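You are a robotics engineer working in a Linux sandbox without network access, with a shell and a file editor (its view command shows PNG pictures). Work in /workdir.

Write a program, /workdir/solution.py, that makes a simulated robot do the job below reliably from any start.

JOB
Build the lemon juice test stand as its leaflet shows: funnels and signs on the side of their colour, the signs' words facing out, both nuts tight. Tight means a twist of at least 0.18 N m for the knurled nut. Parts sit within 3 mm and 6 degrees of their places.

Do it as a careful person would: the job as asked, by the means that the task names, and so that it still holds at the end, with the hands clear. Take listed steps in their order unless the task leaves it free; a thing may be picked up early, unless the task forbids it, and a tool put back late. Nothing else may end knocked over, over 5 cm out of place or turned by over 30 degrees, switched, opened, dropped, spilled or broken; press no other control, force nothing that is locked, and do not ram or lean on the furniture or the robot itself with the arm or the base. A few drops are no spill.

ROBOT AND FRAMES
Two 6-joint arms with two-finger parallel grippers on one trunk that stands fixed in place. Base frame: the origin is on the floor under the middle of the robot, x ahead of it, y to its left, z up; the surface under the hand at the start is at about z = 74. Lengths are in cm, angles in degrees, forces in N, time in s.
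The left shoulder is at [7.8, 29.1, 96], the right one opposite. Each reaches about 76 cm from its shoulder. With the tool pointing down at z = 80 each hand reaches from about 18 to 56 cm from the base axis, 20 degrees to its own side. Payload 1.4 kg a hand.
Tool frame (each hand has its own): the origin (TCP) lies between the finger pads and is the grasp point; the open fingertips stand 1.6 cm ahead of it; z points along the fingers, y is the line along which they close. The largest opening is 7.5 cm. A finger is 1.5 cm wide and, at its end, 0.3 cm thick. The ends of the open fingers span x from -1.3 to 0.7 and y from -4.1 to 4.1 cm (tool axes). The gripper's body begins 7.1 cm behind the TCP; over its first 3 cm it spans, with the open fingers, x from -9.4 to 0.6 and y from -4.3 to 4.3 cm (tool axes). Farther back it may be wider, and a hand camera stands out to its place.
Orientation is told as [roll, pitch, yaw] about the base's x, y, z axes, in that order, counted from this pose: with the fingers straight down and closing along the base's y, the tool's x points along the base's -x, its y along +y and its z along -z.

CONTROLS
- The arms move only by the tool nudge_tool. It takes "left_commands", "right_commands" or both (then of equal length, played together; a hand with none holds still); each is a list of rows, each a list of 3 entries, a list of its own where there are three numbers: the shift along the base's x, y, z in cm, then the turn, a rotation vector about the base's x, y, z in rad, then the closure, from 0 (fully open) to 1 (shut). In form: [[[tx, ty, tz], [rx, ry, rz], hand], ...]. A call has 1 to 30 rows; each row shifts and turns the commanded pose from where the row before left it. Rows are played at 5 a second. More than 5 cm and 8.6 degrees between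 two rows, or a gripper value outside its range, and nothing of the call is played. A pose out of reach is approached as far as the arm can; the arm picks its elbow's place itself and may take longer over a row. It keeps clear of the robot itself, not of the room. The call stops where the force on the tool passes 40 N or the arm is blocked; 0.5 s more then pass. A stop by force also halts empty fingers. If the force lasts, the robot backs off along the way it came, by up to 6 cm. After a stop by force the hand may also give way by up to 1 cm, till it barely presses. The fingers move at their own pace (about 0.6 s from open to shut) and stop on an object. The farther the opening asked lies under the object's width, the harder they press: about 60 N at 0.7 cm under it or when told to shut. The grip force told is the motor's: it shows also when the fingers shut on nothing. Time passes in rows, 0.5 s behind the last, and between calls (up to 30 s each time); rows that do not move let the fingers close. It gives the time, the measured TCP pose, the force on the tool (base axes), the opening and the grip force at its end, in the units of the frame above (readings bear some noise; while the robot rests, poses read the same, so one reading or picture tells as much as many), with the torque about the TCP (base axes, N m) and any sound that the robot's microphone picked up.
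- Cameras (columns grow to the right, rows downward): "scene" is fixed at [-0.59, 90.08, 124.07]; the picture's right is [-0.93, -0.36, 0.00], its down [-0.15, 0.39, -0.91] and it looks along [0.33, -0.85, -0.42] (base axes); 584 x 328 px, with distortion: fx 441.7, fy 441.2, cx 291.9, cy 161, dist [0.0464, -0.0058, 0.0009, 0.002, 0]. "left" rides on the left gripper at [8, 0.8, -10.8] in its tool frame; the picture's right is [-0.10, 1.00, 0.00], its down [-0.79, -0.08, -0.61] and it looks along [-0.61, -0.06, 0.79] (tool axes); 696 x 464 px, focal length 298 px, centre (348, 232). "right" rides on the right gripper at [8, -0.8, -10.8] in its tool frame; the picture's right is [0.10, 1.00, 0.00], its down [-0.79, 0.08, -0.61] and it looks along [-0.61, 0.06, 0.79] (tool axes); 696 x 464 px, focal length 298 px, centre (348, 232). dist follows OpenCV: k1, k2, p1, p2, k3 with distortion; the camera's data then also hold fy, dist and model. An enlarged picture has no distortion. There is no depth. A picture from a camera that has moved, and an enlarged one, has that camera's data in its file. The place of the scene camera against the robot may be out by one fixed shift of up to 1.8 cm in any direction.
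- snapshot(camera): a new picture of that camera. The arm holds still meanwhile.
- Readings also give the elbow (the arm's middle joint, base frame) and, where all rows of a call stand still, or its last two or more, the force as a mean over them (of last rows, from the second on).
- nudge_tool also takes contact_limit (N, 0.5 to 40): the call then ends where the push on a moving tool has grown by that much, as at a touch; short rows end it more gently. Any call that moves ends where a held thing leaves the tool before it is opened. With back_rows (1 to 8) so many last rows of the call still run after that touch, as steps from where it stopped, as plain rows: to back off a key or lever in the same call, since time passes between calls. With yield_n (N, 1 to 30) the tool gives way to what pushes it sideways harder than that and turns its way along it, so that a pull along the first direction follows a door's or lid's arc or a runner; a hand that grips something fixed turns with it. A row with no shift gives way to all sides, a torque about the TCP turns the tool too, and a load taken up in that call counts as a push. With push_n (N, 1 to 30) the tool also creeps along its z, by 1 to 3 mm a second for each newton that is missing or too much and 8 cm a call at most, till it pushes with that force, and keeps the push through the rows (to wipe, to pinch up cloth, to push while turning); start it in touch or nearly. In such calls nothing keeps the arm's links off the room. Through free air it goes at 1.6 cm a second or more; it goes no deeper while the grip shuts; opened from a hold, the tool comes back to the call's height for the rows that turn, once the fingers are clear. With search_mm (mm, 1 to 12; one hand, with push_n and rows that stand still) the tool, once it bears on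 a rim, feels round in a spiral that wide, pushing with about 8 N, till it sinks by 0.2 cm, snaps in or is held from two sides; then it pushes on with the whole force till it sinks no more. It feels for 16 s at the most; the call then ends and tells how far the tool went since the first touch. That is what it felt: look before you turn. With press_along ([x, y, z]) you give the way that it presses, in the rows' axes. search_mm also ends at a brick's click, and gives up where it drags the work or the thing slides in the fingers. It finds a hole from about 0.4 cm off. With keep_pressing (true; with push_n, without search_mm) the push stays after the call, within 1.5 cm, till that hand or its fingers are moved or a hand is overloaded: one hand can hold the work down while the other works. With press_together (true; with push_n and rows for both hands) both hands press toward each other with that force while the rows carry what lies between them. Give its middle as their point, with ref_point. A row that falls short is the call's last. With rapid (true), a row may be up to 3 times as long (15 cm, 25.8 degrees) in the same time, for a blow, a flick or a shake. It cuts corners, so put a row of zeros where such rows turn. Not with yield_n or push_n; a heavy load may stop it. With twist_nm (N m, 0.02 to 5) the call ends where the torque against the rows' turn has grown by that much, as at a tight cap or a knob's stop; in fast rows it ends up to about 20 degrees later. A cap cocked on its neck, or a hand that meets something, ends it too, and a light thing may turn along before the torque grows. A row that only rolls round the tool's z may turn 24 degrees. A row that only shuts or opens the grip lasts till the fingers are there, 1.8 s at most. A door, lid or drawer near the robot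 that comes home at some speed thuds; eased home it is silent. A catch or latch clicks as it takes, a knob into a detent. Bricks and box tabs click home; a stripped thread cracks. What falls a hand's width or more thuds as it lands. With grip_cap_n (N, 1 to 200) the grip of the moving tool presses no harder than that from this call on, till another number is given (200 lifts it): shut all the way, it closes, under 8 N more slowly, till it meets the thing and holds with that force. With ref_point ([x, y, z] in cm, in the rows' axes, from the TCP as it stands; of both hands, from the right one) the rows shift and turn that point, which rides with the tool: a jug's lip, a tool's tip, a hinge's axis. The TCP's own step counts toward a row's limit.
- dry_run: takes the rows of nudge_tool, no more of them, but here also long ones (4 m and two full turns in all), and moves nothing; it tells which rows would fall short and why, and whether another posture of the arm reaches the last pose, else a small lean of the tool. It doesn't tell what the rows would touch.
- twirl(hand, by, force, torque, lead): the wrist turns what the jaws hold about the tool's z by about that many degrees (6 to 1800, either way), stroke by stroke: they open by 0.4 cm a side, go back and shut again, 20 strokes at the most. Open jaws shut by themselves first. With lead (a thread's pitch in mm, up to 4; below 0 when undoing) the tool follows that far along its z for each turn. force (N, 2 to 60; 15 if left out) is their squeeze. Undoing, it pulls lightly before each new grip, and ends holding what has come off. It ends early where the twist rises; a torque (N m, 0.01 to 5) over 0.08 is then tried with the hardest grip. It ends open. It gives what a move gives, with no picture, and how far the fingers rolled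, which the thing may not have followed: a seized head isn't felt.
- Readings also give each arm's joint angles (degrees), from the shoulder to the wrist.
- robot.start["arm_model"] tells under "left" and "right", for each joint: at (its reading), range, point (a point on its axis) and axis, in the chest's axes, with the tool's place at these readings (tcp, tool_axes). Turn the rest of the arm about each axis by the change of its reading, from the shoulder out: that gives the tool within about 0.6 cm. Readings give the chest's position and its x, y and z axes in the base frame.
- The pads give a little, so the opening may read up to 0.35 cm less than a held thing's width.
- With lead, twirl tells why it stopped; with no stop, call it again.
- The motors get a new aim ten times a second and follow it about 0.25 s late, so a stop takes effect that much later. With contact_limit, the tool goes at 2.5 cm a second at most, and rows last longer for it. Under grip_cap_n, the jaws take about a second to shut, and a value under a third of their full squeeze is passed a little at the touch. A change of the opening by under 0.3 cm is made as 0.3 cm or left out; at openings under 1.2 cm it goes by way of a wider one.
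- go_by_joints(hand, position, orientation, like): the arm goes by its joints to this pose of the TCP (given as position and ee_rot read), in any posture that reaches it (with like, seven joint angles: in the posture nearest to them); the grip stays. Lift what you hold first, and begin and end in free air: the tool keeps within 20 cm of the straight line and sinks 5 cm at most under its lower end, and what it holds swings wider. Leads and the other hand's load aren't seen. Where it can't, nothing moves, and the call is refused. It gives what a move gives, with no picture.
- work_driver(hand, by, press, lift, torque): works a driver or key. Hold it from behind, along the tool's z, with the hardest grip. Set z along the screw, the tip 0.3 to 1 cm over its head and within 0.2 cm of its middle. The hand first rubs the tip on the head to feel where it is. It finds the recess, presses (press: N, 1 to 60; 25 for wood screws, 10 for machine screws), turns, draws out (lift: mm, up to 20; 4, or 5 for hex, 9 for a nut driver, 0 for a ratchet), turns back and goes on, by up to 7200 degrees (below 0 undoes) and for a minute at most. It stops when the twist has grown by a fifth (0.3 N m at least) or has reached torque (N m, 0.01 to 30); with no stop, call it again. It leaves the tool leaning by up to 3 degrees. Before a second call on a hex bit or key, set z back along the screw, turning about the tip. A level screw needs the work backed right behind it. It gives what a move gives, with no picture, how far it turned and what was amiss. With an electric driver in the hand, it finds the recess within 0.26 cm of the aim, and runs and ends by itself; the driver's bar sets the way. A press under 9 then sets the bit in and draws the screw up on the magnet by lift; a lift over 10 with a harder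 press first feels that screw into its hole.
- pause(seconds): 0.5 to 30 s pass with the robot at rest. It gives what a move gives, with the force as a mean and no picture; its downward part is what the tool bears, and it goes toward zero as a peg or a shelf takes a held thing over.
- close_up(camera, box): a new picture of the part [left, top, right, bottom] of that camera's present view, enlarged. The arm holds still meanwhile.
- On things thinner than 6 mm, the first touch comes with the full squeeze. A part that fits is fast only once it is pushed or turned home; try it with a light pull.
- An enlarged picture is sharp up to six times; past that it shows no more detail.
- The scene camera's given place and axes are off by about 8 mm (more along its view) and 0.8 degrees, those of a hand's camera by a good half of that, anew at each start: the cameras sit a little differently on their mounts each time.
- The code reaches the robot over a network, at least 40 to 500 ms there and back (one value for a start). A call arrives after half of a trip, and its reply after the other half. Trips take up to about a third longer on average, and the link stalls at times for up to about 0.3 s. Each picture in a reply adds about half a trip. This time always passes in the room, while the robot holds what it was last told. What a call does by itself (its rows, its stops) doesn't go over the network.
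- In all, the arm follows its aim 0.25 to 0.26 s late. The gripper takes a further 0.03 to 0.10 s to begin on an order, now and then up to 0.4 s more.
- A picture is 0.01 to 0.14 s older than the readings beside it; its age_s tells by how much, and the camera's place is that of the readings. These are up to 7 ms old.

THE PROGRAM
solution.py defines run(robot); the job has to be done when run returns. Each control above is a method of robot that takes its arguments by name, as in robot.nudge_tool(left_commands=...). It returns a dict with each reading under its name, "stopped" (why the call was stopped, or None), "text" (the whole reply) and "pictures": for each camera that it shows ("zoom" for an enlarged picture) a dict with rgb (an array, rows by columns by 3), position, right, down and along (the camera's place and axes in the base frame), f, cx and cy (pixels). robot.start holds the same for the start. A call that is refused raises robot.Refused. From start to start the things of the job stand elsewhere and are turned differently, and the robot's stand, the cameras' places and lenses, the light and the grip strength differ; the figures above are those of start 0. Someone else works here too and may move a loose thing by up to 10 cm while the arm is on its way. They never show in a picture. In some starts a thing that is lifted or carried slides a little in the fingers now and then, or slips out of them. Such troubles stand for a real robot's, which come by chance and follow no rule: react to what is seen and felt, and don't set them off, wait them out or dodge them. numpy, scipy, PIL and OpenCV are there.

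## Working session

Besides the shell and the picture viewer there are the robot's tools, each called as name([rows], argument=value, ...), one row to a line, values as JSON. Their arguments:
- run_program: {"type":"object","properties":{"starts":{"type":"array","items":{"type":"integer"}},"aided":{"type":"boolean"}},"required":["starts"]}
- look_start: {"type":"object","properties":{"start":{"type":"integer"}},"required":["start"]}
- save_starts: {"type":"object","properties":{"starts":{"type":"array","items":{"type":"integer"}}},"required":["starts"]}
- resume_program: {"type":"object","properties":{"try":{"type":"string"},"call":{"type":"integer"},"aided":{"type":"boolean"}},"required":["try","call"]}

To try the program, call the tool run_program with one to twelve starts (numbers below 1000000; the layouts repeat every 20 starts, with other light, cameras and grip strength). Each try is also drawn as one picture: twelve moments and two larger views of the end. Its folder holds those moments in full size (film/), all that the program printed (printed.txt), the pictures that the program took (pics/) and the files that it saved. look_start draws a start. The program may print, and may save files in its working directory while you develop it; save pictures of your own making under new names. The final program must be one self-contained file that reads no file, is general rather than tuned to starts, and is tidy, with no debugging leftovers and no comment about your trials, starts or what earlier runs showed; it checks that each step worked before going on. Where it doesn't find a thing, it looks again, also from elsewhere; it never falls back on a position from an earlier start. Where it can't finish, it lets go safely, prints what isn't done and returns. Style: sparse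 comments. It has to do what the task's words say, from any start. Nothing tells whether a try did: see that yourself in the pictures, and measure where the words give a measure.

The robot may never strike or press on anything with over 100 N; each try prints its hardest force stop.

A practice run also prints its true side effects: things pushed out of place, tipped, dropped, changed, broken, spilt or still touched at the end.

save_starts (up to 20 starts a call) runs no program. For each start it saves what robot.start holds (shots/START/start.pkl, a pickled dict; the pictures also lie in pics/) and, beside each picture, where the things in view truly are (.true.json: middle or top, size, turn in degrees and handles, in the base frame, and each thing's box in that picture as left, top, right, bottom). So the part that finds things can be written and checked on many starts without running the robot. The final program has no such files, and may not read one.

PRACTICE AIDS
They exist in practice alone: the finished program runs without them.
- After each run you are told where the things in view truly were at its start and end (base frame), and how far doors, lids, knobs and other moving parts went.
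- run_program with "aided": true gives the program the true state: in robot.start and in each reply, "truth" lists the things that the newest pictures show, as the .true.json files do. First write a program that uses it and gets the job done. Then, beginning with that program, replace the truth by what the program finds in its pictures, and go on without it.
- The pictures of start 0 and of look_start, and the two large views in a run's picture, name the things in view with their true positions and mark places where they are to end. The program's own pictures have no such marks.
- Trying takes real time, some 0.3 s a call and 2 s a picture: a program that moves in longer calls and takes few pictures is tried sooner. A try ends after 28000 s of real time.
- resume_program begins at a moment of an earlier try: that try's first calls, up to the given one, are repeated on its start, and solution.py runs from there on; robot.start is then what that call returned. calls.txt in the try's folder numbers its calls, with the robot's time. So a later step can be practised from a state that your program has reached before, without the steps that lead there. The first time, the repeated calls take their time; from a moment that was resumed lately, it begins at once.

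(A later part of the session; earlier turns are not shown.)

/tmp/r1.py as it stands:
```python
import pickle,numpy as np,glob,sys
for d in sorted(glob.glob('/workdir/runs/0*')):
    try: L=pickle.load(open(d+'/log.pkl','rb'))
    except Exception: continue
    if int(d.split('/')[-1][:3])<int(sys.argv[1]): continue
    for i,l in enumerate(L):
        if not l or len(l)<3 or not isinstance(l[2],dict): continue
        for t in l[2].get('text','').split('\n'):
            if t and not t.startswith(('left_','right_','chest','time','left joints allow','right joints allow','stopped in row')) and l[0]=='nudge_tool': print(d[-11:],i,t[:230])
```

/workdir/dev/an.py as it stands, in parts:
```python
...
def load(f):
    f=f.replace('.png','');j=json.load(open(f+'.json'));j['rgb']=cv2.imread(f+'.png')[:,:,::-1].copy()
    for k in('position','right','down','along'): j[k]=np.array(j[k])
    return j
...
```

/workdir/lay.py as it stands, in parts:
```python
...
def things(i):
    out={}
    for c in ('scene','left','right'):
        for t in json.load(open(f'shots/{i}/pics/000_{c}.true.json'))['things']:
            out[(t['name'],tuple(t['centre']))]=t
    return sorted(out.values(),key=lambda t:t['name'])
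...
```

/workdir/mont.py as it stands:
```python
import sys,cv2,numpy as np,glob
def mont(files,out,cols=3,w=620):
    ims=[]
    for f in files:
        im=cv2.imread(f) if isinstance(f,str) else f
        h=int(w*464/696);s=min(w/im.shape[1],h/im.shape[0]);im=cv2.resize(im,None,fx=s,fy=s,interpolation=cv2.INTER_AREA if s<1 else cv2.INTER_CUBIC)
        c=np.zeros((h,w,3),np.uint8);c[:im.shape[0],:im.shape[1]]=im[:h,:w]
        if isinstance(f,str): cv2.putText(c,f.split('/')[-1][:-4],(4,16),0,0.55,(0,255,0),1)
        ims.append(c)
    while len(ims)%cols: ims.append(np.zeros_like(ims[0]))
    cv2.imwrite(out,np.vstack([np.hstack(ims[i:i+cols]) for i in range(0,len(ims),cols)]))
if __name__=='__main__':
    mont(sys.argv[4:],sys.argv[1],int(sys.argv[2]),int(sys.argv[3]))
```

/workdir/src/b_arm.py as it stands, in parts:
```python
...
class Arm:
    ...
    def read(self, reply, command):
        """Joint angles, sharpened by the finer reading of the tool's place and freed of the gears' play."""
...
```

```bash
cd /workdir; ls runs | tail -30; python3 /tmp/r1.py 32 | head -40
```

```text
012_start0
013_start0
014_start0
015_start0
016_start5
017_start0
017_start13
018_start0
018_start10
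018_start13
018_start8
019_start0
020_start0
021_start0
022_start0
023_start0
024_start0
025_start0
026_start0
027_start0
028_start0
029_start0
030_start0
031_start0
032_start1
032_start14
032_start17
032_start2
032_start4
032_start6
/032_start2 111 left hand out of reach, approached as far as the arm can: row 10 (row 10: the arm would meet the robot's body; short by 0.3 cm and 0.0 degrees)
/032_start2 285 right hand out of reach, approached as far as the arm can: row 27 (row 27: the arm would meet the robot's body; short by 0.5 cm and 1.0 degrees)
/032_start4 1 head pan, tilt: [4.6, 61.2]
/032_start4 4 head pan, tilt: [4.6, 61.2]
/032_start4 7 head pan, tilt: [4.6, 61.2]
/032_start4 8 head pan, tilt: [4.6, 61.2]
/032_start4 10 head pan, tilt: [4.6, 61.2]
/032_start4 12 head pan, tilt: [4.6, 61.2]
/032_start4 14 head pan, tilt: [4.6, 61.2]
/032_start4 16 head pan, tilt: [4.6, 61.2]
/032_start4 18 head pan, tilt: [4.6, 61.2]
/032_start4 20 head pan, tilt: [4.6, 61.2]
/032_start4 22 head pan, tilt: [4.6, 61.2]
/032_start4 23 head pan, tilt: [4.6, 61.2]
/032_start4 25 head pan, tilt: [4.6, 61.2]
/032_start4 27 head pan, tilt: [4.6, 61.2]
/032_start4 29 head pan, tilt: [4.6, 61.2]
/032_start4 31 head pan, tilt: [4.6, 61.2]
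/032_start4 33 head pan, tilt: [4.6, 61.2]
/032_start4 35 head pan, tilt: [4.6, 61.2]
/032_start4 37 head pan, tilt: [4.6, 61.2]
/032_start4 38 head pan, tilt: [4.6, 61.2]
/032_start4 41 head pan, tilt: [4.6, 61.2]
/032_start4 44 head pan, tilt: [4.6, 61.2]
/032_start4 47 head pan, tilt: [4.6, 61.2]
/032_start4 48 head pan, tilt: [4.6, 61.2]
/032_start4 50 head pan, tilt: [4.6, 61.2]
/032_start4 51 head pan, tilt: [4.6, 61.2]
/032_start4 52 head pan, tilt: [4.6, 61.2]
/032_start4 53 head pan, tilt: [4.6, 61.2]
/032_start4 54 head pan, tilt: [4.6, 61.2]
/032_start4 55 head pan, tilt: [4.6, 61.2]
/032_start4 57 head pan, tilt: [4.6, 61.2]
/032_start4 59 head pan, tilt: [4.6, 61.2]
/032_start4 60 head pan, tilt: [4.6, 61.2]
/032_start4 63 head pan, tilt: [4.6, 61.2]
/032_start4 64 head pan, tilt: [4.6, 61.2]
/032_start4 65 head pan, tilt: [4.6, 61.2]
/032_start4 66 head pan, tilt: [4.6, 61.2]
/032_start4 67 head pan, tilt: [4.6, 61.2]
```

```bash
cd /workdir && cut -c1-260 runs/032_start1/say.txt | tail -45
```

```text
    base slab 0.86 0.71 236 [-0.02  0.06 -0.   -0.17  0.   -0.12]
     trim 1 [-0.05  0.13 -0.43  0.02 -0.14 -0.11]
    probe 1.0 [-0.03  0.04  0.37  0.68  0.38  0.13]
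    down [-0.03 -0.    0.05  0.58  0.3   0.12]
    held red sign 0.91 0.87 34 [-0.02  0.    0.    0.   -0.36  0.01]
    base slab 0.85 0.72 190 [ 0.03 -0.03  0.09  0.02 -0.13 -0.13]
    seen [ 0.06 -0.03  0.    0.56 -0.26  0.23]
    TRUE [('blue sign', [42.1, 19.1, 77.7], -102.0, 0), ('red sign', [40.7, -15.2, 77.5], -87.0, 2)]
   REFUSED 77 row 1 steps farther than a row can; nothing moved
Traceback (most recent call last):
  File "solution.py", line 1849, in run
    else: _run(r)
          ~~~~^^^
  File "solution.py", line 1785, in run
    build(room)
    ~~~~~^^^^^^
  File "solution.py", line 1868, in build
    _build(room)
    ~~~~~~^^^^^^
  File "solution.py", line 1773, in build
    fill(room, seat)
    ~~~~^^^^^^^^^^^^
  File "solution.py", line 1763, in fill
    let_go(room, arm, grasp.opening)
    ~~~~~~^^^^^^^^^^^^^^^^^^^^^^^^^^
  File "solution.py", line 1539, in let_go
    arm.relax()
    ~~~~~~~~~^^
  File "solution.py", line 392, in relax
    return self.send([self.rest])
           ~~~~~~~~~^^^^^^^^^^^^^
  File "solution.py", line 280, in send
    return send({self: commands}, **options)
  File "solution.py", line 417, in send
    reply = first.robot.nudge_tool(**rows, **options)
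  File "solution.py", line 1801, in f
    try: r=getattr(s._r,name)(**kw)
           ~~~~~~~~~~~~~~~~~~^^^^^^
Refused: row 1 steps farther than a row can; nothing moved
```

```bash
cd /workdir && cat dev/lab.py | head -130; cat > /tmp/q1.py <<'E'
import pickle,sys,numpy as np
np.set_printoptions(precision=2,suppress=True,linewidth=200)
L=pickle.load(open(f'/workdir/runs/{sys.argv[1]}/log.pkl','rb'))
a,b=int(sys.argv[2]),int(sys.argv[3]);h=sys.argv[4] if len(sys.argv)>4 else 'left'
for i in range(a,min(b,len(L))):
    n,kw,r=L[i]
    rows=kw.get(h+'_commands')
    print(i,n,len(rows) if rows else '', r.get(h+'_joint angles'),r.get(h+'_position'),r.get(h+'_contact_force'),r.get('stopped'))
    if rows and len(rows)<=3: print('     ',[(np.round(x[0],2).tolist(),np.degrees(x[1]).round(1).tolist()) for x in rows])
E
python3 /tmp/q1.py 032_start1 62 78
```

```text
import sys,glob,os,pickle,time
sys.path.insert(0,'/workdir')
for _f in sorted(glob.glob('/workdir/src/*.py')): exec(compile(open(_f).read(),_f,'exec'))
from mont import mont
from lay import things
np.set_printoptions(precision=2,suppress=True,linewidth=200)
class Fake: pass
def rundir(n,s=None): return glob.glob(f'/workdir/runs/{int(n):03d}_start{"*" if s is None else s}')[0]
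def survey_data(d,cal=True):
    r=Fake();r.start=pickle.load(open(d+'/log.pkl','rb'))[0][2];room=Room(r);A={a.name:a for a in room.arms};V=[]
    for p in pickle.load(open(d+'/views.pkl','rb')):
        a=A[p['arm']];a.q=a.command=p['posture'];V.append(View(p,a,[]))
    def repose():
        for v in V: T=v.arm.tool_at(v.posture);v.set_pose(T@v.arm.camera_mount());v.hands=hand_solids(T,7.5)
    repose()
    if os.path.exists(d+'/cal.pkl'): S,F=pickle.load(open(d+'/cal.pkl','rb'))
    else:
        S=[(i,v.inverse@f.pose) for i,v in enumerate(V[:18]) for f in [slab_in(v)] if f];F={a.name:fingers_in([v for v in V if v.arm is a]) for a in room.arms}
        pickle.dump((S,F),open(d+'/cal.pkl','wb'))
    S=[(V[i],T) for i,T in S];F={A[k]:f for k,f in F.items()}
    slab=calibrate(room.arms,S,F);repose()
    return room,V,S,F,slab
def overlay(view,shape,T,E=None,size=420,pad=15,col=(0,255,0)):
    if E is None:
        eye=apply(inv(T),view.eye);E=shape.outline(eye)
        for s in shape.solids: E=E[~s.hides(eye,E[:,:3],-.04)]
    u=view.project(apply(T,E[:,:3]));lo=u.min(0)-pad;hi=u.max(0)+pad;k=min(size*1.5/(hi-lo)[0],size/(hi-lo)[1]);c=(lo+hi)/2
    o=np.array([size*.75,size/2])-c*k
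    im=cv2.warpAffine((255*(view.rgb[:,:,::-1]/255.)**.75).astype(np.uint8),np.array([[k,0,o[0]],[0,k,o[1]]]),(int(size*1.5),size),flags=cv2.INTER_CUBIC)
    for p in u*k+o: cv2.circle(im,(int(p[0]*16),int(p[1]*16)),14,col,-1,cv2.LINE_AA,4)
    return im
KIND={'marble slab':'slab','funnel bridge':'bridge','square post':'post','test glass':'glass','knurled nut':'nut','pip sieve':'sieve','reamer cone':'cone','post holder':'rack'}
def true_parts(i,slab=None,T=None):
    out=[]
    for t in (T or things(i%20)):
        n=t['name'];k=KIND.get(n) or n.split()[1];P=standing(t['centre'][0],t['centre'][1],t['foot_top_z'][0],t['yaw'])
        if k=='funnel': P=P@shift(y=.95)
        out.append(Part(k,P,None if n in KIND else n.split()[0]))
    if slab is not None:
        D=slab@inv([p for p in out if p.kind=='slab'][0].pose)
        for p in out: p.pose=D@p.pose
    return out
import io
def fits(d):
    class U(pickle.Unpickler):
        def persistent_load(s,p): return None if p[0]=='r' else globals()[p[1]] if p[0]=='c' else SHAPES[p[1]]
    f=open(d+'/fits.pkl','rb');out=[]
    while True:
        try: out.append(U(f).load())
        except EOFError: return out
def ck(d,call):
    class U(pickle.Unpickler):
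        def persistent_load(s,p): return None if p[0]=='r' else globals()[p[1]] if p[0]=='c' else SHAPES[p[1]]
    return U(open(glob.glob(f'{d}/ck_{call:04d}_*')[0],'rb')).load()
def view_of(d,v):
    V=View.__new__(View);f=f'{d}/p{v["call"]}.png'
    V.rgb=cv2.imread(f)[:,:,::-1].copy();V.size=np.array(V.rgb.shape[1::-1]);V.f=v['f'];V.centre=v['centre'];V.set_pose(v['pose']);V.hands=[(Solid(c),T) for c,T in v['hands']];V.call=v['call'];return V
def refit(d,F,**k): return Fit(SHAPES[F['kind']],F['guess'],k.pop('spread',F['spread']),[view_of(d,v) for v in F['views']],[(Solid(c),T) for c,T in F['others']],**k)
def show(d,calls,out='v/a.png',cols=3,w=620):
    """pictures with the visible edge samples of all fits made on them"""
    FS=fits(d);ims=[]
    for c in calls:
        im=None
        for F in FS:
            for v in F['views']:
                if v['call']!=c: continue
                V=view_of(d,v)
                if im is None: im=cv2.resize((255*(V.rgb[:,:,::-1]/255.)**.75).astype(np.uint8),None,fx=1.5,fy=1.5,interpolation=cv2.INTER_CUBIC)
                f=Fit.__new__(Fit);f.shape=SHAPES[F['kind']];f.views=[V];f.blockers=[[(Solid(c_),T) for c_,T in F['others']]+V.hands]
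                E=f.samples(F['pose'])[0]
                for p in (V.project(apply(F['pose'],E[:,:3]))+.5)*1.5-.5: cv2.circle(im,(int(p[0]*16),int(p[1]*16)),30,(0,255,0) if F['match']>.3 else (255,0,255),-1,cv2.LINE_AA,4)
        if im is None: im=cv2.imread(f'{d}/p{c}.png')
        cv2.putText(im,str(c),(5,30),0,1,(0,255,255),2);ims.append(im)
    mont(ims,out,cols,w)
def dims(make,p0,recs,sig=.1,iters=5,widths=(.2,.15,.1,.07,.05),loose=1.):
    """recs: (dir, fit record). Joint Gauss-Newton on the shape's parameters and all poses."""
    names=list(p0);p=np.array([p0[n] for n in names],float);p_0=p.copy();mk=lambda p:make(**dict(zip(names,p)))
    D=[]
    for d,F in recs:
        f=Fit.__new__(Fit);f.views=[view_of(d,v) for v in F['views']][-1:];f.guess=F['pose'];f.spread=F['spread']*loose;f.images=[v.smooth() for v in f.views]
        f.blockers=[[(Solid(c),T) for c,T in F['others']]+v.hands for v in f.views];f.z=np.zeros(6);D.append(f)
    for width in widths:
      for rep in range(2):
        S=mk(p);Sp=[mk(p+1e-3*e) for e in np.eye(len(p))];H=np.eye(len(p))/sig**2;g=-(p-p_0)/sig**2;keep=[];ms=[]
        for f in D:
            v=f.views[0];poses=f.pose_at(f.z+np.vstack([np.zeros(6),1e-3*np.eye(6)]));T=poses[0];eye=apply(inv(T),v.eye);E=S.outline(eye);m=np.ones(len(E),bool)
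            for so in S.solids: m&=~so.hides(eye,E[:,:3],-.04)
            P=apply(T,E[:,:3]);m&=v.inside(v.project(P),5)&v.sees(P,f.blockers[0],-.1)
            u,n=f.across(v,poses,E[m]);sc=v.scale(T[:3,3]);reach=max(width*sc,2);off,w=f.nearest_edges(f.images[0],u[0],n[0],reach);noise=np.hypot(.5,.015*sc)
            A=((u[1:]-u[0])*n[0]).sum(-1).T/1e-3/noise;b=off/noise
            B=np.array([((v.project(apply(T,o[m,:3]))-u[0])*n[0]).sum(-1)/1e-3/noise if len(o)==len(m) else 0*b for o in (s.outline(eye) for s in Sp)]).T
            w2=.3*w/(1+(b/(reach/noise/2.5))**2);Haa=A.T@(A*w2[:,None])+np.eye(6);Hab=A.T@(B*w2[:,None]);ga=A.T@(w2*b)-f.z;K=np.linalg.inv(Haa)
            H+=B.T@(B*w2[:,None])-Hab.T@K@Hab;g+=B.T@(w2*b)-Hab.T@K@ga;keep.append((K,Hab,ga));ms.append(np.mean(w*np.exp(-.5*(b/1.5)**2)))
        dp=np.linalg.solve(H,g);p=p+dp
        for f,(K,Hab,ga) in zip(D,keep): f.z=f.z+K@(ga-Hab@dp)
    print({n:(round(float(x),3),round(float(s),3)) for n,x,s in zip(names,p,np.sqrt(np.diag(np.linalg.inv(H))))},np.array(ms))
    return mk(p),D
def recs(kind,runs,least=.3):
    return [(rundir(*(r if isinstance(r,tuple) else (r,))),F) for r in runs for F in fits(rundir(*(r if isinstance(r,tuple) else (r,)))) if F['kind']==kind and F['match']>least]
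def show_dims(S,D,idx,cols=3):
    mont([overlay(D[i].views[0],S,D[i].pose_at(D[i].z)) for i in idx],'v/a.png',cols,620)
def motion_log(d,room=None):
    """per nudge call and arm: (call, arm, commands, q before, q after)"""
    L=pickle.load(open(d+'/log.pkl','rb'));k=next(i for i,l in enumerate(L) if l)
    if room is None: r=Fake();r.start=L[k][2];room=Room(r)
    out=[]
    for i,(name,kw,r) in list(enumerate(L))[k+1:] if not k else [(i,L[i]) for i in range(k+1,len(L))]:
        if name!='nudge_tool' or 'refused' in r: continue
        for a in room.arms:
            rows=kw.get(a.name+'_commands')
            if rows:
                T=forward(a.side,a.command);C=[a.command]
                for t,w,_ in rows: T=moved(T,np.r_[t,np.degrees(w)]);C.append(inverse(a.side,T))
                q0=a.q.copy();a.command=C[-1];a.read(r,r['stopped']);out.append((i,a,np.array(C),q0,a.q.copy()))
    return out
62 close_up  None None None None
63 nudge_tool 6 [57.6, 67.0, 0.0, 42.4, 53.4, 120.3, 57.1] [40.51, -14.57, 80.55] [3.8, -6.3, 0.0] None
64 nudge_tool 1 [57.6, 67.1, 0.0, 42.3, 53.3, 120.3, 57.1] [40.54, -14.62, 80.56] [0.1, 1.7, -0.7] None
      [([0.0, 0.1, 0.58], [0.6, 0.1, -0.9])]
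65 nudge_tool 3 [57.6, 67.1, 0.0, 42.2, 53.4, 120.3, 57.1] [40.56, -14.62, 80.58] [-0.4, 2.1, -1.0] None
      [([0.05, -0.09, 0.02], [-0.2, -0.1, 0.0]), ([0.41, -0.65, 0.18], [-1.6, -1.0, 0.0]), ([-0.41, 0.65, -0.18], [1.6, 1.0, -0.0])]
66 nudge_tool 3 [57.5, 67.0, 0.0, 42.3, 52.9, 120.3, 57.1] [40.63, -14.78, 80.63] [1.2, -1.8, -0.9] None
      [([-0.02, 0.03, -0.01], [0.1, 0.0, 0.0]), ([0.49, -0.77, 0.22], [-1.9, -1.2, -0.0]), ([-0.49, 0.77, -0.22], [1.9, 1.2, 0.0])]
67 nudge_tool 3 [57.6, 67.1, 0.0, 42.2, 53.1, 120.3, 57.1] [40.57, -14.71, 80.63] [-1.4, 1.7, -0.3] None
      [([0.07, -0.11, 0.03], [-0.3, -0.2, -0.0]), ([-0.38, 0.6, -0.15], [1.5, 0.9, 0.0]), ([0.38, -0.6, 0.15], [-1.5, -0.9, -0.0])]
68 snapshot  None None None None
69 close_up  None None None None
70 nudge_tool 1 [57.6, 67.1, 0.0, 42.2, 53.1, 120.3, 57.1] [40.57, -14.71, 80.64] [-0.8, 1.3, -0.9] None
      [([-0.04, 0.01, -0.01], [0.1, 0.1, -0.0])]
71 nudge_tool 3 [57.6, 67.1, 0.0, 42.1, 53.4, 120.3, 57.1] [40.5, -14.66, 80.61] [-2.2, 5.3, -1.2] None
      [([-0.02, 0.03, -0.01], [0.1, 0.0, -0.0]), ([-0.34, 0.55, -0.13], [1.3, 0.8, -0.0]), ([0.34, -0.55, 0.13], [-1.3, -0.8, 0.0])]
72 nudge_tool 5 [57.6, 68.4, 0.0, 42.0, 53.1, 120.5, 57.1] [40.41, -14.49, 79.48] [-4.5, 8.8, 1.0] None
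73 nudge_tool 5 [57.7, 68.5, 0.0, 42.7, 52.2, 120.5, 57.1] [40.41, -14.53, 79.12] [-0.5, -1.1, 5.8] None
74 nudge_tool 8 [57.7, 68.5, 0.0, 42.9, 52.0, 120.7, 57.1] [40.4, -14.51, 79.05] [-1.7, 2.8, 7.6] None
75 snapshot  None None None None
76 close_up  None None None None
77 nudge_tool 1 None None None None
      [([1.51, -1.87, 4.4], [-4.8, -4.4, 0.2])]
```

```bash
cd /workdir && cut -c1-200 runs/032_start4/say.txt | grep -v "^  File\|~~\|^     *\^" | head -120
```

```text
calibrated 18 [49.41  0.57] -86.95622361182126 [[ 0.87, -0.17,  0.24,  3.03,  1.31, -1.53,  0.22,  0.16, -0.31,  0.33, -0.34, -0.51, -0.29, -0.91,  0.13]), [ 0.77, -0.01,  0.27,  0.04,  0.26, -3.55, -
stock [ 18.   89.  -53.5  56.5] [('slab', [49.41,  0.57]), -87), ('bridge', [33.8 ,  8.08]), 101), ('red funnel', [ 49.3 , -20.91]), -83), ('blue funnel', [ 59.89, -40.91]), 153), ('cone', [ 24.93, -3
CK 46 survey 99.9 82
99.9 47 red sign 1 [('left', 28, [ 45.79, -10.43]))]
    see red sign 0.93 0.81 48 [ 0.2   0.05  0.09 -0.05  0.06 -0.04]
    came [-0.12 -0.18 -0.07 -0.39  0.3  -0.17]
     trim 3 [-0.04 -0.06 -0.06  0.08  0.06 -0.02]
    width 5.54
    held red sign 0.96 0.95 32 [-0.02 -0.   -0.03  0.02  0.13 -0.  ]
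    held red sign 0.97 0.96 48 [0.   0.   0.   0.01 0.18 0.04]
    held red sign 0.95 0.9 48 [-0.   -0.    0.01  0.04  0.12  0.02]
    base slab 0.87 0.68 253 [-0.02 -0.24  0.06 -0.59 -0.26 -0.22]
    came [ 0.03  0.08  1.45 -0.09 -0.07 -0.12]
     trim 2 [-0.24  0.27 -0.95  0.85  0.41  0.13]
    held red sign 0.95 0.9 48 [-0.   -0.    0.01  0.01  0.22  0.01]
    base slab 0.88 0.8 238 [ 0.04  0.06  0.05 -0.12 -0.01 -0.07]
     trim 4 [-0.14  0.21 -0.79  0.47  0.17  0.05]
    probe 1.0 [-0.05 -0.05  0.83  0.16  0.26 -0.03]
    wiggle [-0.02 -0.07 -0.08  0.05  0.12  0.3 ]
    down [ 0.02  0.01 -0.04  0.18  0.04  0.35]
    held red sign 0.9 0.86 30 [ 0.01 -0.   -0.01  0.02  0.16 -0.06]
    base slab 0.82 0.58 185 [-0.03 -0.14 -0.04 -0.13 -0.07 -0.06]
    seen [ 0.03  0.03 -0.04  0.06  0.22  0.36]
    TRUE [('blue sign', [50.6, 29.3, 77.7], -88.0, 0), ('red sign', [46.5, -10.6, 77.5], -88.0, 1)]
    see red sign 0.88 0.79 47 [ 0.02 -0.08  0.08 -0.32 -0.08  0.26]
    result [0.06 0.1  0.02 0.52 0.26 0.65]
CK 84 sign1 172.9 111
172.9 85 blue sign -1 [('left', 21, [44.68, 10.86]))]
    see blue sign 0.94 0.9 48 [ 0.09 -0.05  0.09 -0.08  0.06 -0.19]
    came [ 0.03  0.04 -0.19  0.05  0.55 -0.07]
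     trim 0 [-0.02  0.06 -0.15 -0.01  0.47 -0.06]
    sank [ 0.01  0.04 -0.12  0.07  0.46 -0.11]
    width 5.54
    held blue sign 0.95 0.94 30 [-0.06  0.01 -0.02 -0.14  0.03  0.08]
    held blue sign 0.97 0.96 46 [-0.   -0.02  0.02  0.23 -0.07 -0.18]
    held blue sign 0.96 0.93 46 [-0.01 -0.    0.02  0.04  0.06 -0.04]
    base slab 0.83 0.69 239 [ 0.15  0.21  0.15  0.7  -0.23  0.41]
    came [-0.06  0.    1.43 -0.2  -0.25 -0.15]
     trim 2 [-0.18  0.15 -0.54  0.46  0.71  0.17]
    held blue sign 0.96 0.93 46 [-0.    0.    0.    0.    0.07  0.01]
    base slab 0.85 0.77 231 [-0.05  0.07 -0.15  0.01  0.13  0.06]
     trim 1 [-0.25  0.15 -0.71  0.29  0.84  0.18]
    probe 1.0 [-0.03  0.02  0.49  0.21  0.16 -0.17]
    down [-0.02 -0.05 -0.07  0.21 -0.03 -0.17]
    held blue sign 0.9 0.87 28 [ 0.01 -0.    0.    0.    0.21 -0.01]
    base slab 0.83 0.69 182 [-0.04 -0.11 -0.03 -0.18  0.14 -0.01]
    seen [ 0.03 -0.04 -0.02  0.16  0.01 -0.22]
    TRUE [('blue sign', [45.6, 10.8, 77.5], -88.0, 1), ('red sign', [46.6, -10.6, 77.5], -88.0, 0)]
    see blue sign 0.83 0.67 48 [ 0.07 -0.04  0.06 -0.07  0.01  0.25]
    result [0.09 0.02 0.07 0.24 0.32 0.08]
CK 113 sign-1 213.3 131
213.3 114 glass 1 [('right', 35, [50.73, -4.71]))]
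    see glass 0.13 0.09 153 [-0.3   0.52 -0.09  0.14 -0.1   0.  ]
    found again [ 59.95 -20.34]
238.7 124 glass 1 [('right', 21, [50.73, -4.71]))]
    see glass 0.29 0.18 152 [-0.52  0.95  0.2  -0.47 -0.03  0.  ]
    found again [ 59.94 -19.44]
258.0 133 glass 1 [('right', 21, [50.73, -4.71]))]
    see glass 0.27 0.2 153 [-0.08  0.01  0.01  0.13  0.16  0.  ]
    found again [ 59.82 -20.31]
276.5 142 glass 1 [('right', 21, [50.73, -4.71]))]
    see glass 0.29 0.14 152 [-0.45  1.01  0.05 -0.25 -0.17  0.  ]
    found again [ 60.06 -19.42]
295.2 151 glass 1 [('right', 21, [50.73, -4.71]))]
    see glass 0.29 0.19 153 [-0.67  0.57  0.14  0.04 -0.    0.  ]
    found again [ 59.95 -20.29]
316.4 161 glass 1 [('right', 21, [50.73, -4.71]))]
    see glass 0.29 0.14 148 [-0.49  1.46  0.11 -0.08 -0.26  0.  ]
    found again [ 60.01 -20.26]
CK 169 glass1 336.0 177
336.0 170 glass -1 [('right', 28, [50.15,  5.67]))]
    see glass 0.29 0.2 153 [-0.66  0.79  0.17  0.63  0.02  0.  ]
    found again [ 59.81 -20.22]
355.2 179 glass -1 [('right', 28, [50.15,  5.67]))]
    see glass 0.27 0.18 144 [-0.53  1.33  0.03  0.04  0.02  0.  ]
    found again [ 59.93 -20.25]
374.7 188 glass -1 [('right', 28, [50.15,  5.67]))]
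    see glass 0.23 0.18 153 [-0.05 -0.01 -0.    0.1  -0.    0.  ]
    found again [ 59.91 -20.13]
393.9 197 glass -1 [('right', 28, [50.15,  5.67]))]
    see glass 0.29 0.23 153 [-0.2   0.71 -0.07  0.21  0.03  0.  ]
    found again [ 59.89 -19.45]
413.0 206 glass -1 [('right', 28, [50.15,  5.67]))]
    see glass 0.31 0.24 146 [-0.84  0.55  0.11  0.2  -0.04  0.  ]
    found again [ 59.93 -19.41]
431.9 215 glass -1 [('right', 28, [50.15,  5.67]))]
    see glass 0.3 0.19 146 [-0.99  0.47  0.06 -0.08 -0.05  0.  ]
    found again [ 59.91 -20.3 ]
CK 223 glass-1 451.0 221
451.0 224 post 1 [('left', 49, [ 51.13, -12.01]))]
    see post 0.84 0.7 74 [ 0.25  0.01  0.03 -0.03  0.07  0.45]
    came [ 0.1  -0.17  0.14 -0.34  0.01 -0.19]
     trim 1 [0.03 0.03 0.13 0.19 0.04 0.37]
    sank [-0.   -0.08  0.06  0.17  0.14  0.2 ]
    width 1.74
    held post 0.79 0.63 39 [-0.12 -0.08 -0.02  0.34 -0.28 -0.39]
    held post 0.83 0.62 53 [ 0.02 -0.   -0.03  0.04  0.22 -0.08]
    held post 0.82 0.72 53 [-0.04  0.01  0.04 -0.08 -0.21  0.03]
    base slab 0.87 0.75 46 [-0.06 -0.06  0.02 -0.07  0.26 -0.06]
    came [ 0.12  0.01  1.98 -0.35 -0.25  0.06]
     trim 2 [-0.11  0.04 -0.16  0.45  0.26  0.01]
    held post 0.82 0.73 53 [ 0.07  0.01 -0.07 -0.09  0.55  0.05]
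    base slab 0.84 0.77 44 [ 0.06 -0.1  -0.   -0.02  0.04  0.03]
     trim 1 [ 0.01 -0.05  0.04  0.15  0.37  0.18]
    probe 1.6 [-0.02  0.04  1.5  -0.16 -0.37 -0.17]
    wiggle [ 0.02  0.16  0.04 -0.07 -0.62 -0.49]
    down [-0.01  0.1   0.   -0.16 -0.81 -0.4 ]
    held post 0.8 0.73 39 [ 0.02 -0.   -0.05  0.    0.36 -0.02]
    base slab 0.85 0.44 60 [ 0.04 -0.09 -0.03  0.    0.04 -0.09]
    seen [ 0.02 -0.02  0.06 -0.58 -0.77 -0.27]
    TRUE [('square post', [56.1, 37.6, 81.4], -88.0, 0), ('square post', [51.8, -12.2, 81.6], -178.0, 1)]
   REFUSED 253 row 1 steps farther than a row can; nothing moved
Traceback (most recent call last):
```

```bash
cd /workdir && cut -c1-200 runs/032_start17/say.txt | grep -v "^  File\|~~\|^     *\^" | head -70; grep -h "DROP" runs/03*/say.txt
```

```text
calibrated 18 [52.2  -1.42] -94.93761388498969 [[-0.41,  0.26, -0.26, -1.43, -1.53,  1.34, -0.05, -0.01,  0.09,  0.24,  0.25,  0.37, -0.18, -0.44, -0.11]), [-0.05,  0.14, -0.17, -1.1 , -0.03,  0.71,  
stock [ 24.5  96.5 -58.5  51.5] [('slab', [52.2 , -1.42]), -95), ('bridge', [33.86, -1.02]), 76), ('red funnel', [ 56.96, -24.18]), -107), ('blue funnel', [ 58.69, -36.94]), -97), ('cone', [ 55.46, -4
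CK 46 survey 94.5 86
94.5 47 red sign 1 [('left', 35, [ 47.09, -11.82]))]
    see red sign 0.68 0.51 48 [-0.11  0.29  0.01 -0.    0.08 -0.  ]
    came [-0.04 -0.05 -0.08  0.2   0.16 -0.34]
     trim 0 [ 0.02 -0.03 -0.01  0.26 -0.   -0.29]
    width 0.3
    held red sign 0.49 0.47 28 [ 0.01  0.02 -0.07 -0.28  0.35  0.2 ]
    held red sign 0.63 0.55 44 [ 0.02  0.01 -0.01 -0.16  0.13 -0.07]
    held red sign 0.62 0.51 44 [-0.    0.06  0.06  0.09 -0.24  0.39]
    base slab 0.88 0.76 148 [ 0.09 -0.11  0.01 -0.83  0.34 -0.32]
    came [-0.12  0.07  1.68 -0.18  0.29  0.18]
     trim 2 [-0.22  0.18 -0.81  0.8   0.29 -0.21]
    held red sign 0.62 0.53 44 [ 0.02  0.    0.02  0.07  0.03 -0.21]
    base slab 0.88 0.8 140 [ 0.02 -0.04  0.   -0.07  0.04  0.01]
     trim 2 [-0.2   0.14 -0.65  0.79  0.17 -0.34]
    probe 1.0 [ 0.25 -0.19  1.59 -0.82 -0.27  0.25]
    wiggle [ 0.28 -0.19  1.62 -0.91 -0.31  0.34]
    held red sign 0.66 0.58 44 [ 0.01 -0.01  0.02  0.09 -0.06 -0.19]
    base slab 0.87 0.81 145 [ 0.05 -0.02  0.05 -0.04 -0.02 -0.03]
    seen [ 0.23 -0.18  1.55 -0.92 -0.1   0.47]
    TRUE [('blue sign', [46.9, 21.8, 77.7], -94.0, 0), ('red sign', [46.8, -12.3, 78.5], -94.0, 0)]
    came [ 0.26 -0.14  1.54 -0.82 -0.35  0.07]
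     trim 1 [-0.13  0.12 -0.53  0.76 -0.22 -0.77]
    held red sign 0.65 0.56 44 [-0.   -0.    0.03  0.07 -0.25 -0.11]
    base slab 0.89 0.81 139 [-0.03  0.03 -0.03  0.01  0.02  0.03]
     trim 2 [-0.15  0.15 -0.57  1.06 -0.07  0.06]
    probe 1.0 [ 0.16 -0.28  1.54 -1.36  0.08  0.01]
    wiggle [ 0.17 -0.31  1.55 -1.6   0.12  0.09]
    held red sign 0.65 0.56 44 [-0.   -0.01  0.01  0.08 -0.06 -0.17]
    base slab 0.88 0.8 141 [ 0.04  0.    0.05 -0.02 -0.05  0.02]
    seen [ 0.12 -0.31  1.49 -1.63  0.34  0.16]
    TRUE [('blue sign', [46.9, 21.8, 77.7], -94.0, 0), ('red sign', [46.7, -12.3, 78.5], -95.0, 1)]
    came [ 0.11 -0.31  1.45 -1.33  0.04  0.  ]
     trim 2 [-0.09  0.31 -0.46  1.37 -0.11 -0.  ]
    held red sign 0.65 0.56 44 [-0.02  0.    0.01  0.   -0.2   0.05]
    base slab 0.88 0.79 138 [-0.03  0.02 -0.05  0.01  0.04  0.03]
     trim 6 [-0.16  0.29 -0.59  1.33  0.18 -0.01]
    probe 1.0 [ 0.14 -0.34  1.54 -1.46 -0.16 -0.08]
    wiggle [ 0.16 -0.37  1.56 -1.59 -0.25 -0.04]
    held red sign 0.66 0.57 44 [-0.02 -0.    0.01 -0.02 -0.14 -0.06]
    base slab 0.88 0.82 140 [ 0.05 -0.03  0.05 -0.03 -0.07 -0.04]
    seen [ 0.12 -0.36  1.51 -1.7  -0.15  0.06]
    TRUE [('blue sign', [46.9, 21.8, 77.7], -94.0, 0), ('red sign', [46.7, -12.4, 78.5], -95.0, 1)]
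    came [-0.07 -0.23  1.5  -0.9  -0.27 -0.35]
     trim 2 [ 0.01  0.16 -0.5   0.76  0.39  0.27]
    held red sign 0.64 0.54 44 [-0.    0.01  0.01 -0.09 -0.13  0.02]
    base slab 0.89 0.82 136 [-0.02  0.04 -0.06  0.05  0.05  0.  ]
     trim 6 [-0.06  0.2  -0.62  0.79  0.74  0.12]
    probe 1.0 [ 0.06 -0.26  1.6  -0.86 -0.83 -0.23]
    wiggle [ 0.1  -0.29  1.62 -1.01 -0.93 -0.23]
    held red sign 0.64 0.55 44 [-0.01 -0.01  0.    0.15 -0.1   0.03]
    base slab 0.89 0.82 139 [ 0.01 -0.04  0.08 -0.   -0.06  0.  ]
    seen [ 0.08 -0.26  1.55 -1.1  -0.77 -0.35]
    TRUE [('blue sign', [46.9, 21.8, 77.7], -94.0, 0), ('red sign', [46.6, -12.3, 78.5], -95.0, 1)]
    came [ 0.07 -0.09  1.5  -0.51 -0.36  0.27]
     trim 1 [-0.1   0.12 -0.5   0.62  0.69  0.23]
    held red sign 0.66 0.57 44 [-0.01  0.    0.01 -0.02 -0.17 -0.01]
    base slab 0.89 0.8 137 [-0.03  0.01 -0.08  0.02  0.06 -0.03]
     trim 1 [-0.15  0.16 -0.62  0.83  0.81  0.19]
    probe 1.0 [ 0.17 -0.19  1.62 -0.99 -0.88 -0.18]
    wiggle [ 0.18 -0.26  1.6  -1.39 -0.99 -0.31]
    held red sign 0.67 0.59 44 [-0.01 -0.    0.01 -0.01 -0.15 -0.01]
    base slab 0.88 0.81 141 [ 0.04 -0.03  0.06 -0.04 -0.01 -0.02]
    seen [ 0.14 -0.24  1.53 -1.5  -0.97 -0.28]
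    TRUE [('blue sign', [46.9, 21.8, 77.7], -94.0, 0), ('red sign', [46.7, -12.2, 78.5], -95.0, 1)]
    came [-0.02  0.07  1.28 -0.03 -0.08  0.14]
     trim 1 [ 0.03 -0.11  0.17  0.05  0.05 -0.12]
    held red sign 0.53 0.53 32 [-0.01  0.01  0.01 -0.09 -0.12  0.1 ]
    DROP [30.28 -1.69 92.54]
```

```bash
cd /workdir && cat show.py; ls runs/032_start17/p*.png | sed 's/.*\/p//;s/.png//' | sort -n | tr '\n' ' '; python3 show.py 32:17 49 54 56 59 60 65
```

```text
exec(open('/workdir/dev/lab.py').read())
a=sys.argv[1].split(':');d=rundir(*a);calls=[int(c) for c in sys.argv[2:]]
show(d,calls,cols=min(len(calls),2 if len(calls)<=4 else 3),w=900 if len(calls)<=4 else 620)
2 3 5 6 9 11 13 15 17 19 21 24 26 28 30 32 34 36 39 40 42 43 45 46 49 53 55 58 59 64 65 71 72 77 78 84 85 92 93 104 105 112 113 124 125 130 131 136 137 142 143 154 155 161 162 168 169 176 177 184 185 [ WARN:0@0.359] global loadsave.cpp:275 findDecoder imread_('/workdir/runs/032_start17/p54.png'): can't open/read file: check file path/integrity
[ WARN:0@0.359] global loadsave.cpp:275 findDecoder imread_('/workdir/runs/032_start17/p56.png'): can't open/read file: check file path/integrity
[ WARN:0@0.392] global loadsave.cpp:275 findDecoder imread_('/workdir/runs/032_start17/p60.png'): can't open/read file: check file path/integrity
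Traceback (most recent call last):
  File "/workdir/show.py", line 3, in <module>
    show(d,calls,cols=min(len(calls),2 if len(calls)<=4 else 3),w=900 if len(calls)<=4 else 620)
    ~~~~^^^^^^^^^^^^^^^^^^^^^^^^^^^^^^^^^^^^^^^^^^^^^^^^^^^^^^^^^^^^^^^^^^^^^^^^^^^^^^^^^^^^^^^^
  File "<string>", line 74, in show
  File "/workdir/mont.py", line 6, in mont
    h=int(w*464/696);s=min(w/im.shape[1],h/im.shape[0]);im=cv2.resize(im,None,fx=s,fy=s,interpolation=cv2.INTER_AREA if s<1 else cv2.INTER_CUBIC)
                             ^^^^^^^^
AttributeError: 'NoneType' object has no attribute 'shape'
```

```bash
cd /workdir && python3 show.py 32:17 49 53 55 58 59 65
```

```text
(no output)
```

View /workdir/v/a.png

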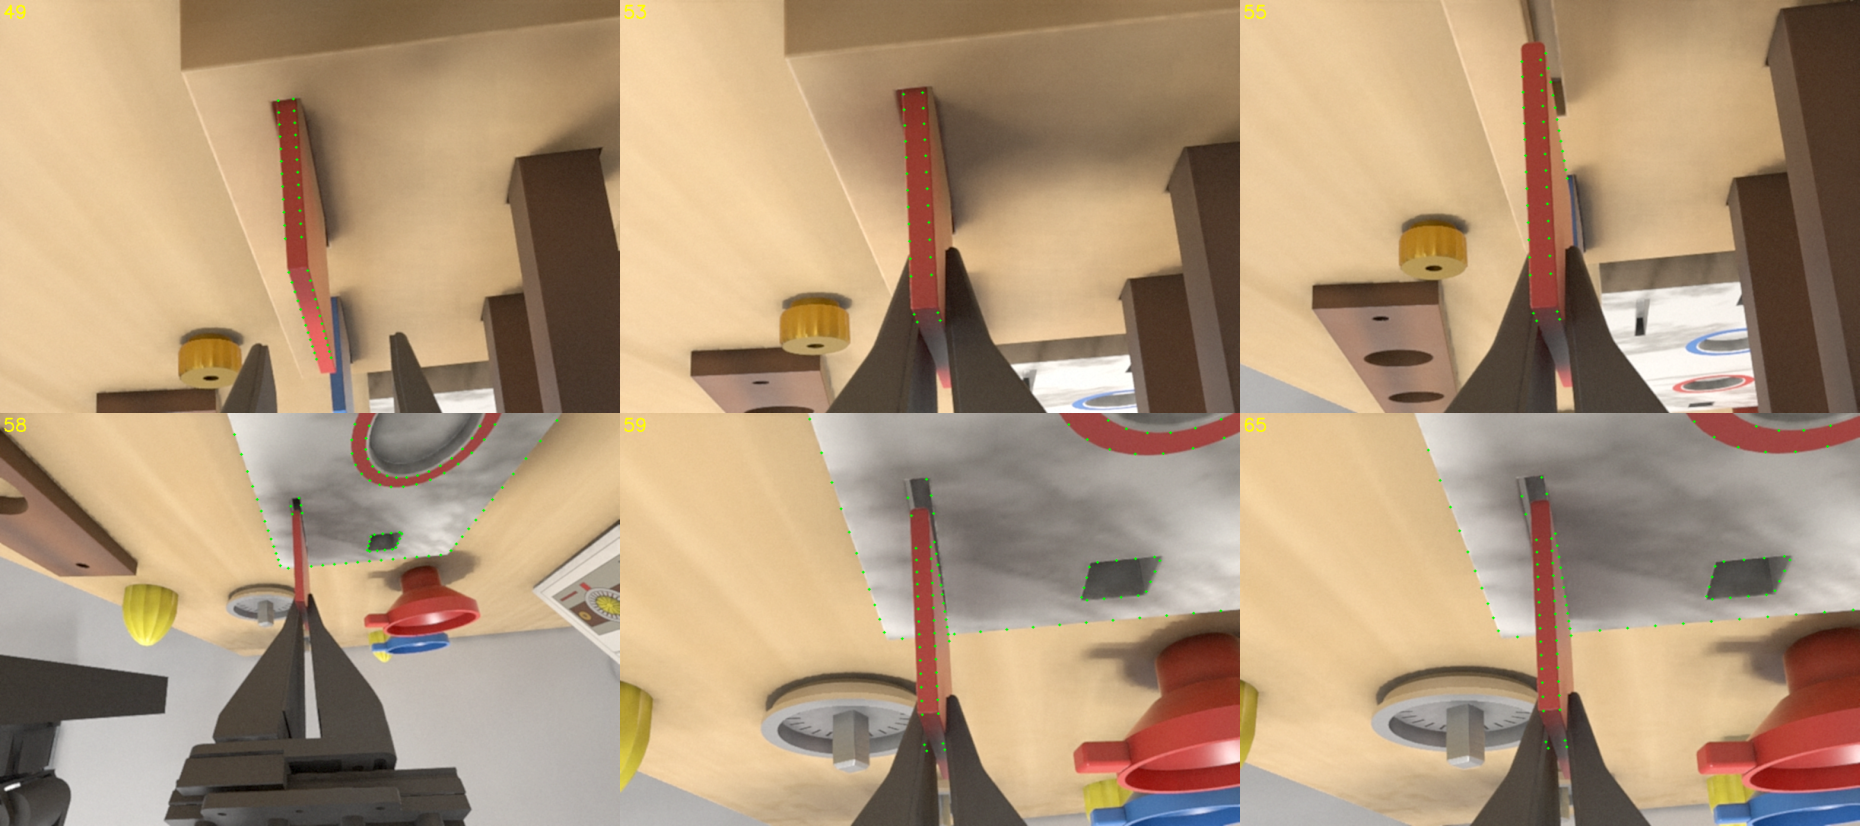

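```bash
cd /workdir && ls runs/032_start4/p*.png | sed 's/.*\/p//;s/.png//' | sort -n | tr '\n' ' ' | cut -c150-330; python3 show.py 32:4 116 119 121 125 128 134; python3 - <<'E'
exec(open('/workdir/dev/lab.py').read())
for t in things(4): print(t['name'],t['centre'],t['yaw'])
E
```

```text
23 125 126 128 130 132 134 135 137 139 141 143 144 146 148 150 152 153 155 157 160 162 163 165 167 169 171 172 174 176 178 180 181 183 185 187 189 190 192 194 196 198 199 201 203 20
blue funnel [60.9, -40.3, 76.7] 150.0
blue sign [50.6, 29.3, 77.7] -88.0
funnel bridge [34.8, 7.8, 74.6] -79.0
knurled nut [39.2, 31.6, 74.8] 21.0
knurled nut [23.2, -1.8, 74.8] -147.0
marble slab [50.4, 0.3, 75.1] -88.0
pip sieve [36.3, -16.1, 75.6] -70.0
pip sieve [41.3, -35.0, 75.6] 161.0
reamer cone [25.4, -11.9, 76.7] -121.0
reamer cone [25.7, -29.8, 76.7] -123.0
red funnel [49.3, -21.5, 76.7] -84.0
red sign [50.2, 38.1, 77.7] -88.0
square post [56.1, 37.6, 81.4] -88.0
square post [56.4, 30.4, 81.4] -88.0
test glass [40.4, 38.7, 77.8] 7.0
test glass [28.2, 39.3, 77.8] 68.0
```

```bash
cd /workdir && python3 show.py 32:4 116 117 119 121 123 125 2>&1 | tail -1; grep stock runs/032_start4/say.txt | cut -c1-900
```

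```text
stock [ 18.   89.  -53.5  56.5] [('slab', [49.41,  0.57]), -87), ('bridge', [33.8 ,  8.08]), 101), ('red funnel', [ 49.3 , -20.91]), -83), ('blue funnel', [ 59.89, -40.91]), 153), ('cone', [ 24.93, -30.09]), 0), ('cone', [ 24.43, -12.01]), 0), ('rack', [52.28, 34.17]), -87), ('red sign', [48.89, 38.39]), -87), ('blue sign', [49.37, 29.61]), -87), ('post', [54.73, 37.91]), -87), ('post', [55.12, 30.72]), -87), ('sieve', [ 35.62, -16.12]), 0), ('sieve', [ 40.79, -34.99]), 0), ('nut', [22.3, -1.8]), 0), ('nut', [37.89, 31.69]), 0), ('glass', [39.06, 38.88]), 0), ('glass', [ 66.74, -22.95]), 0)]
```

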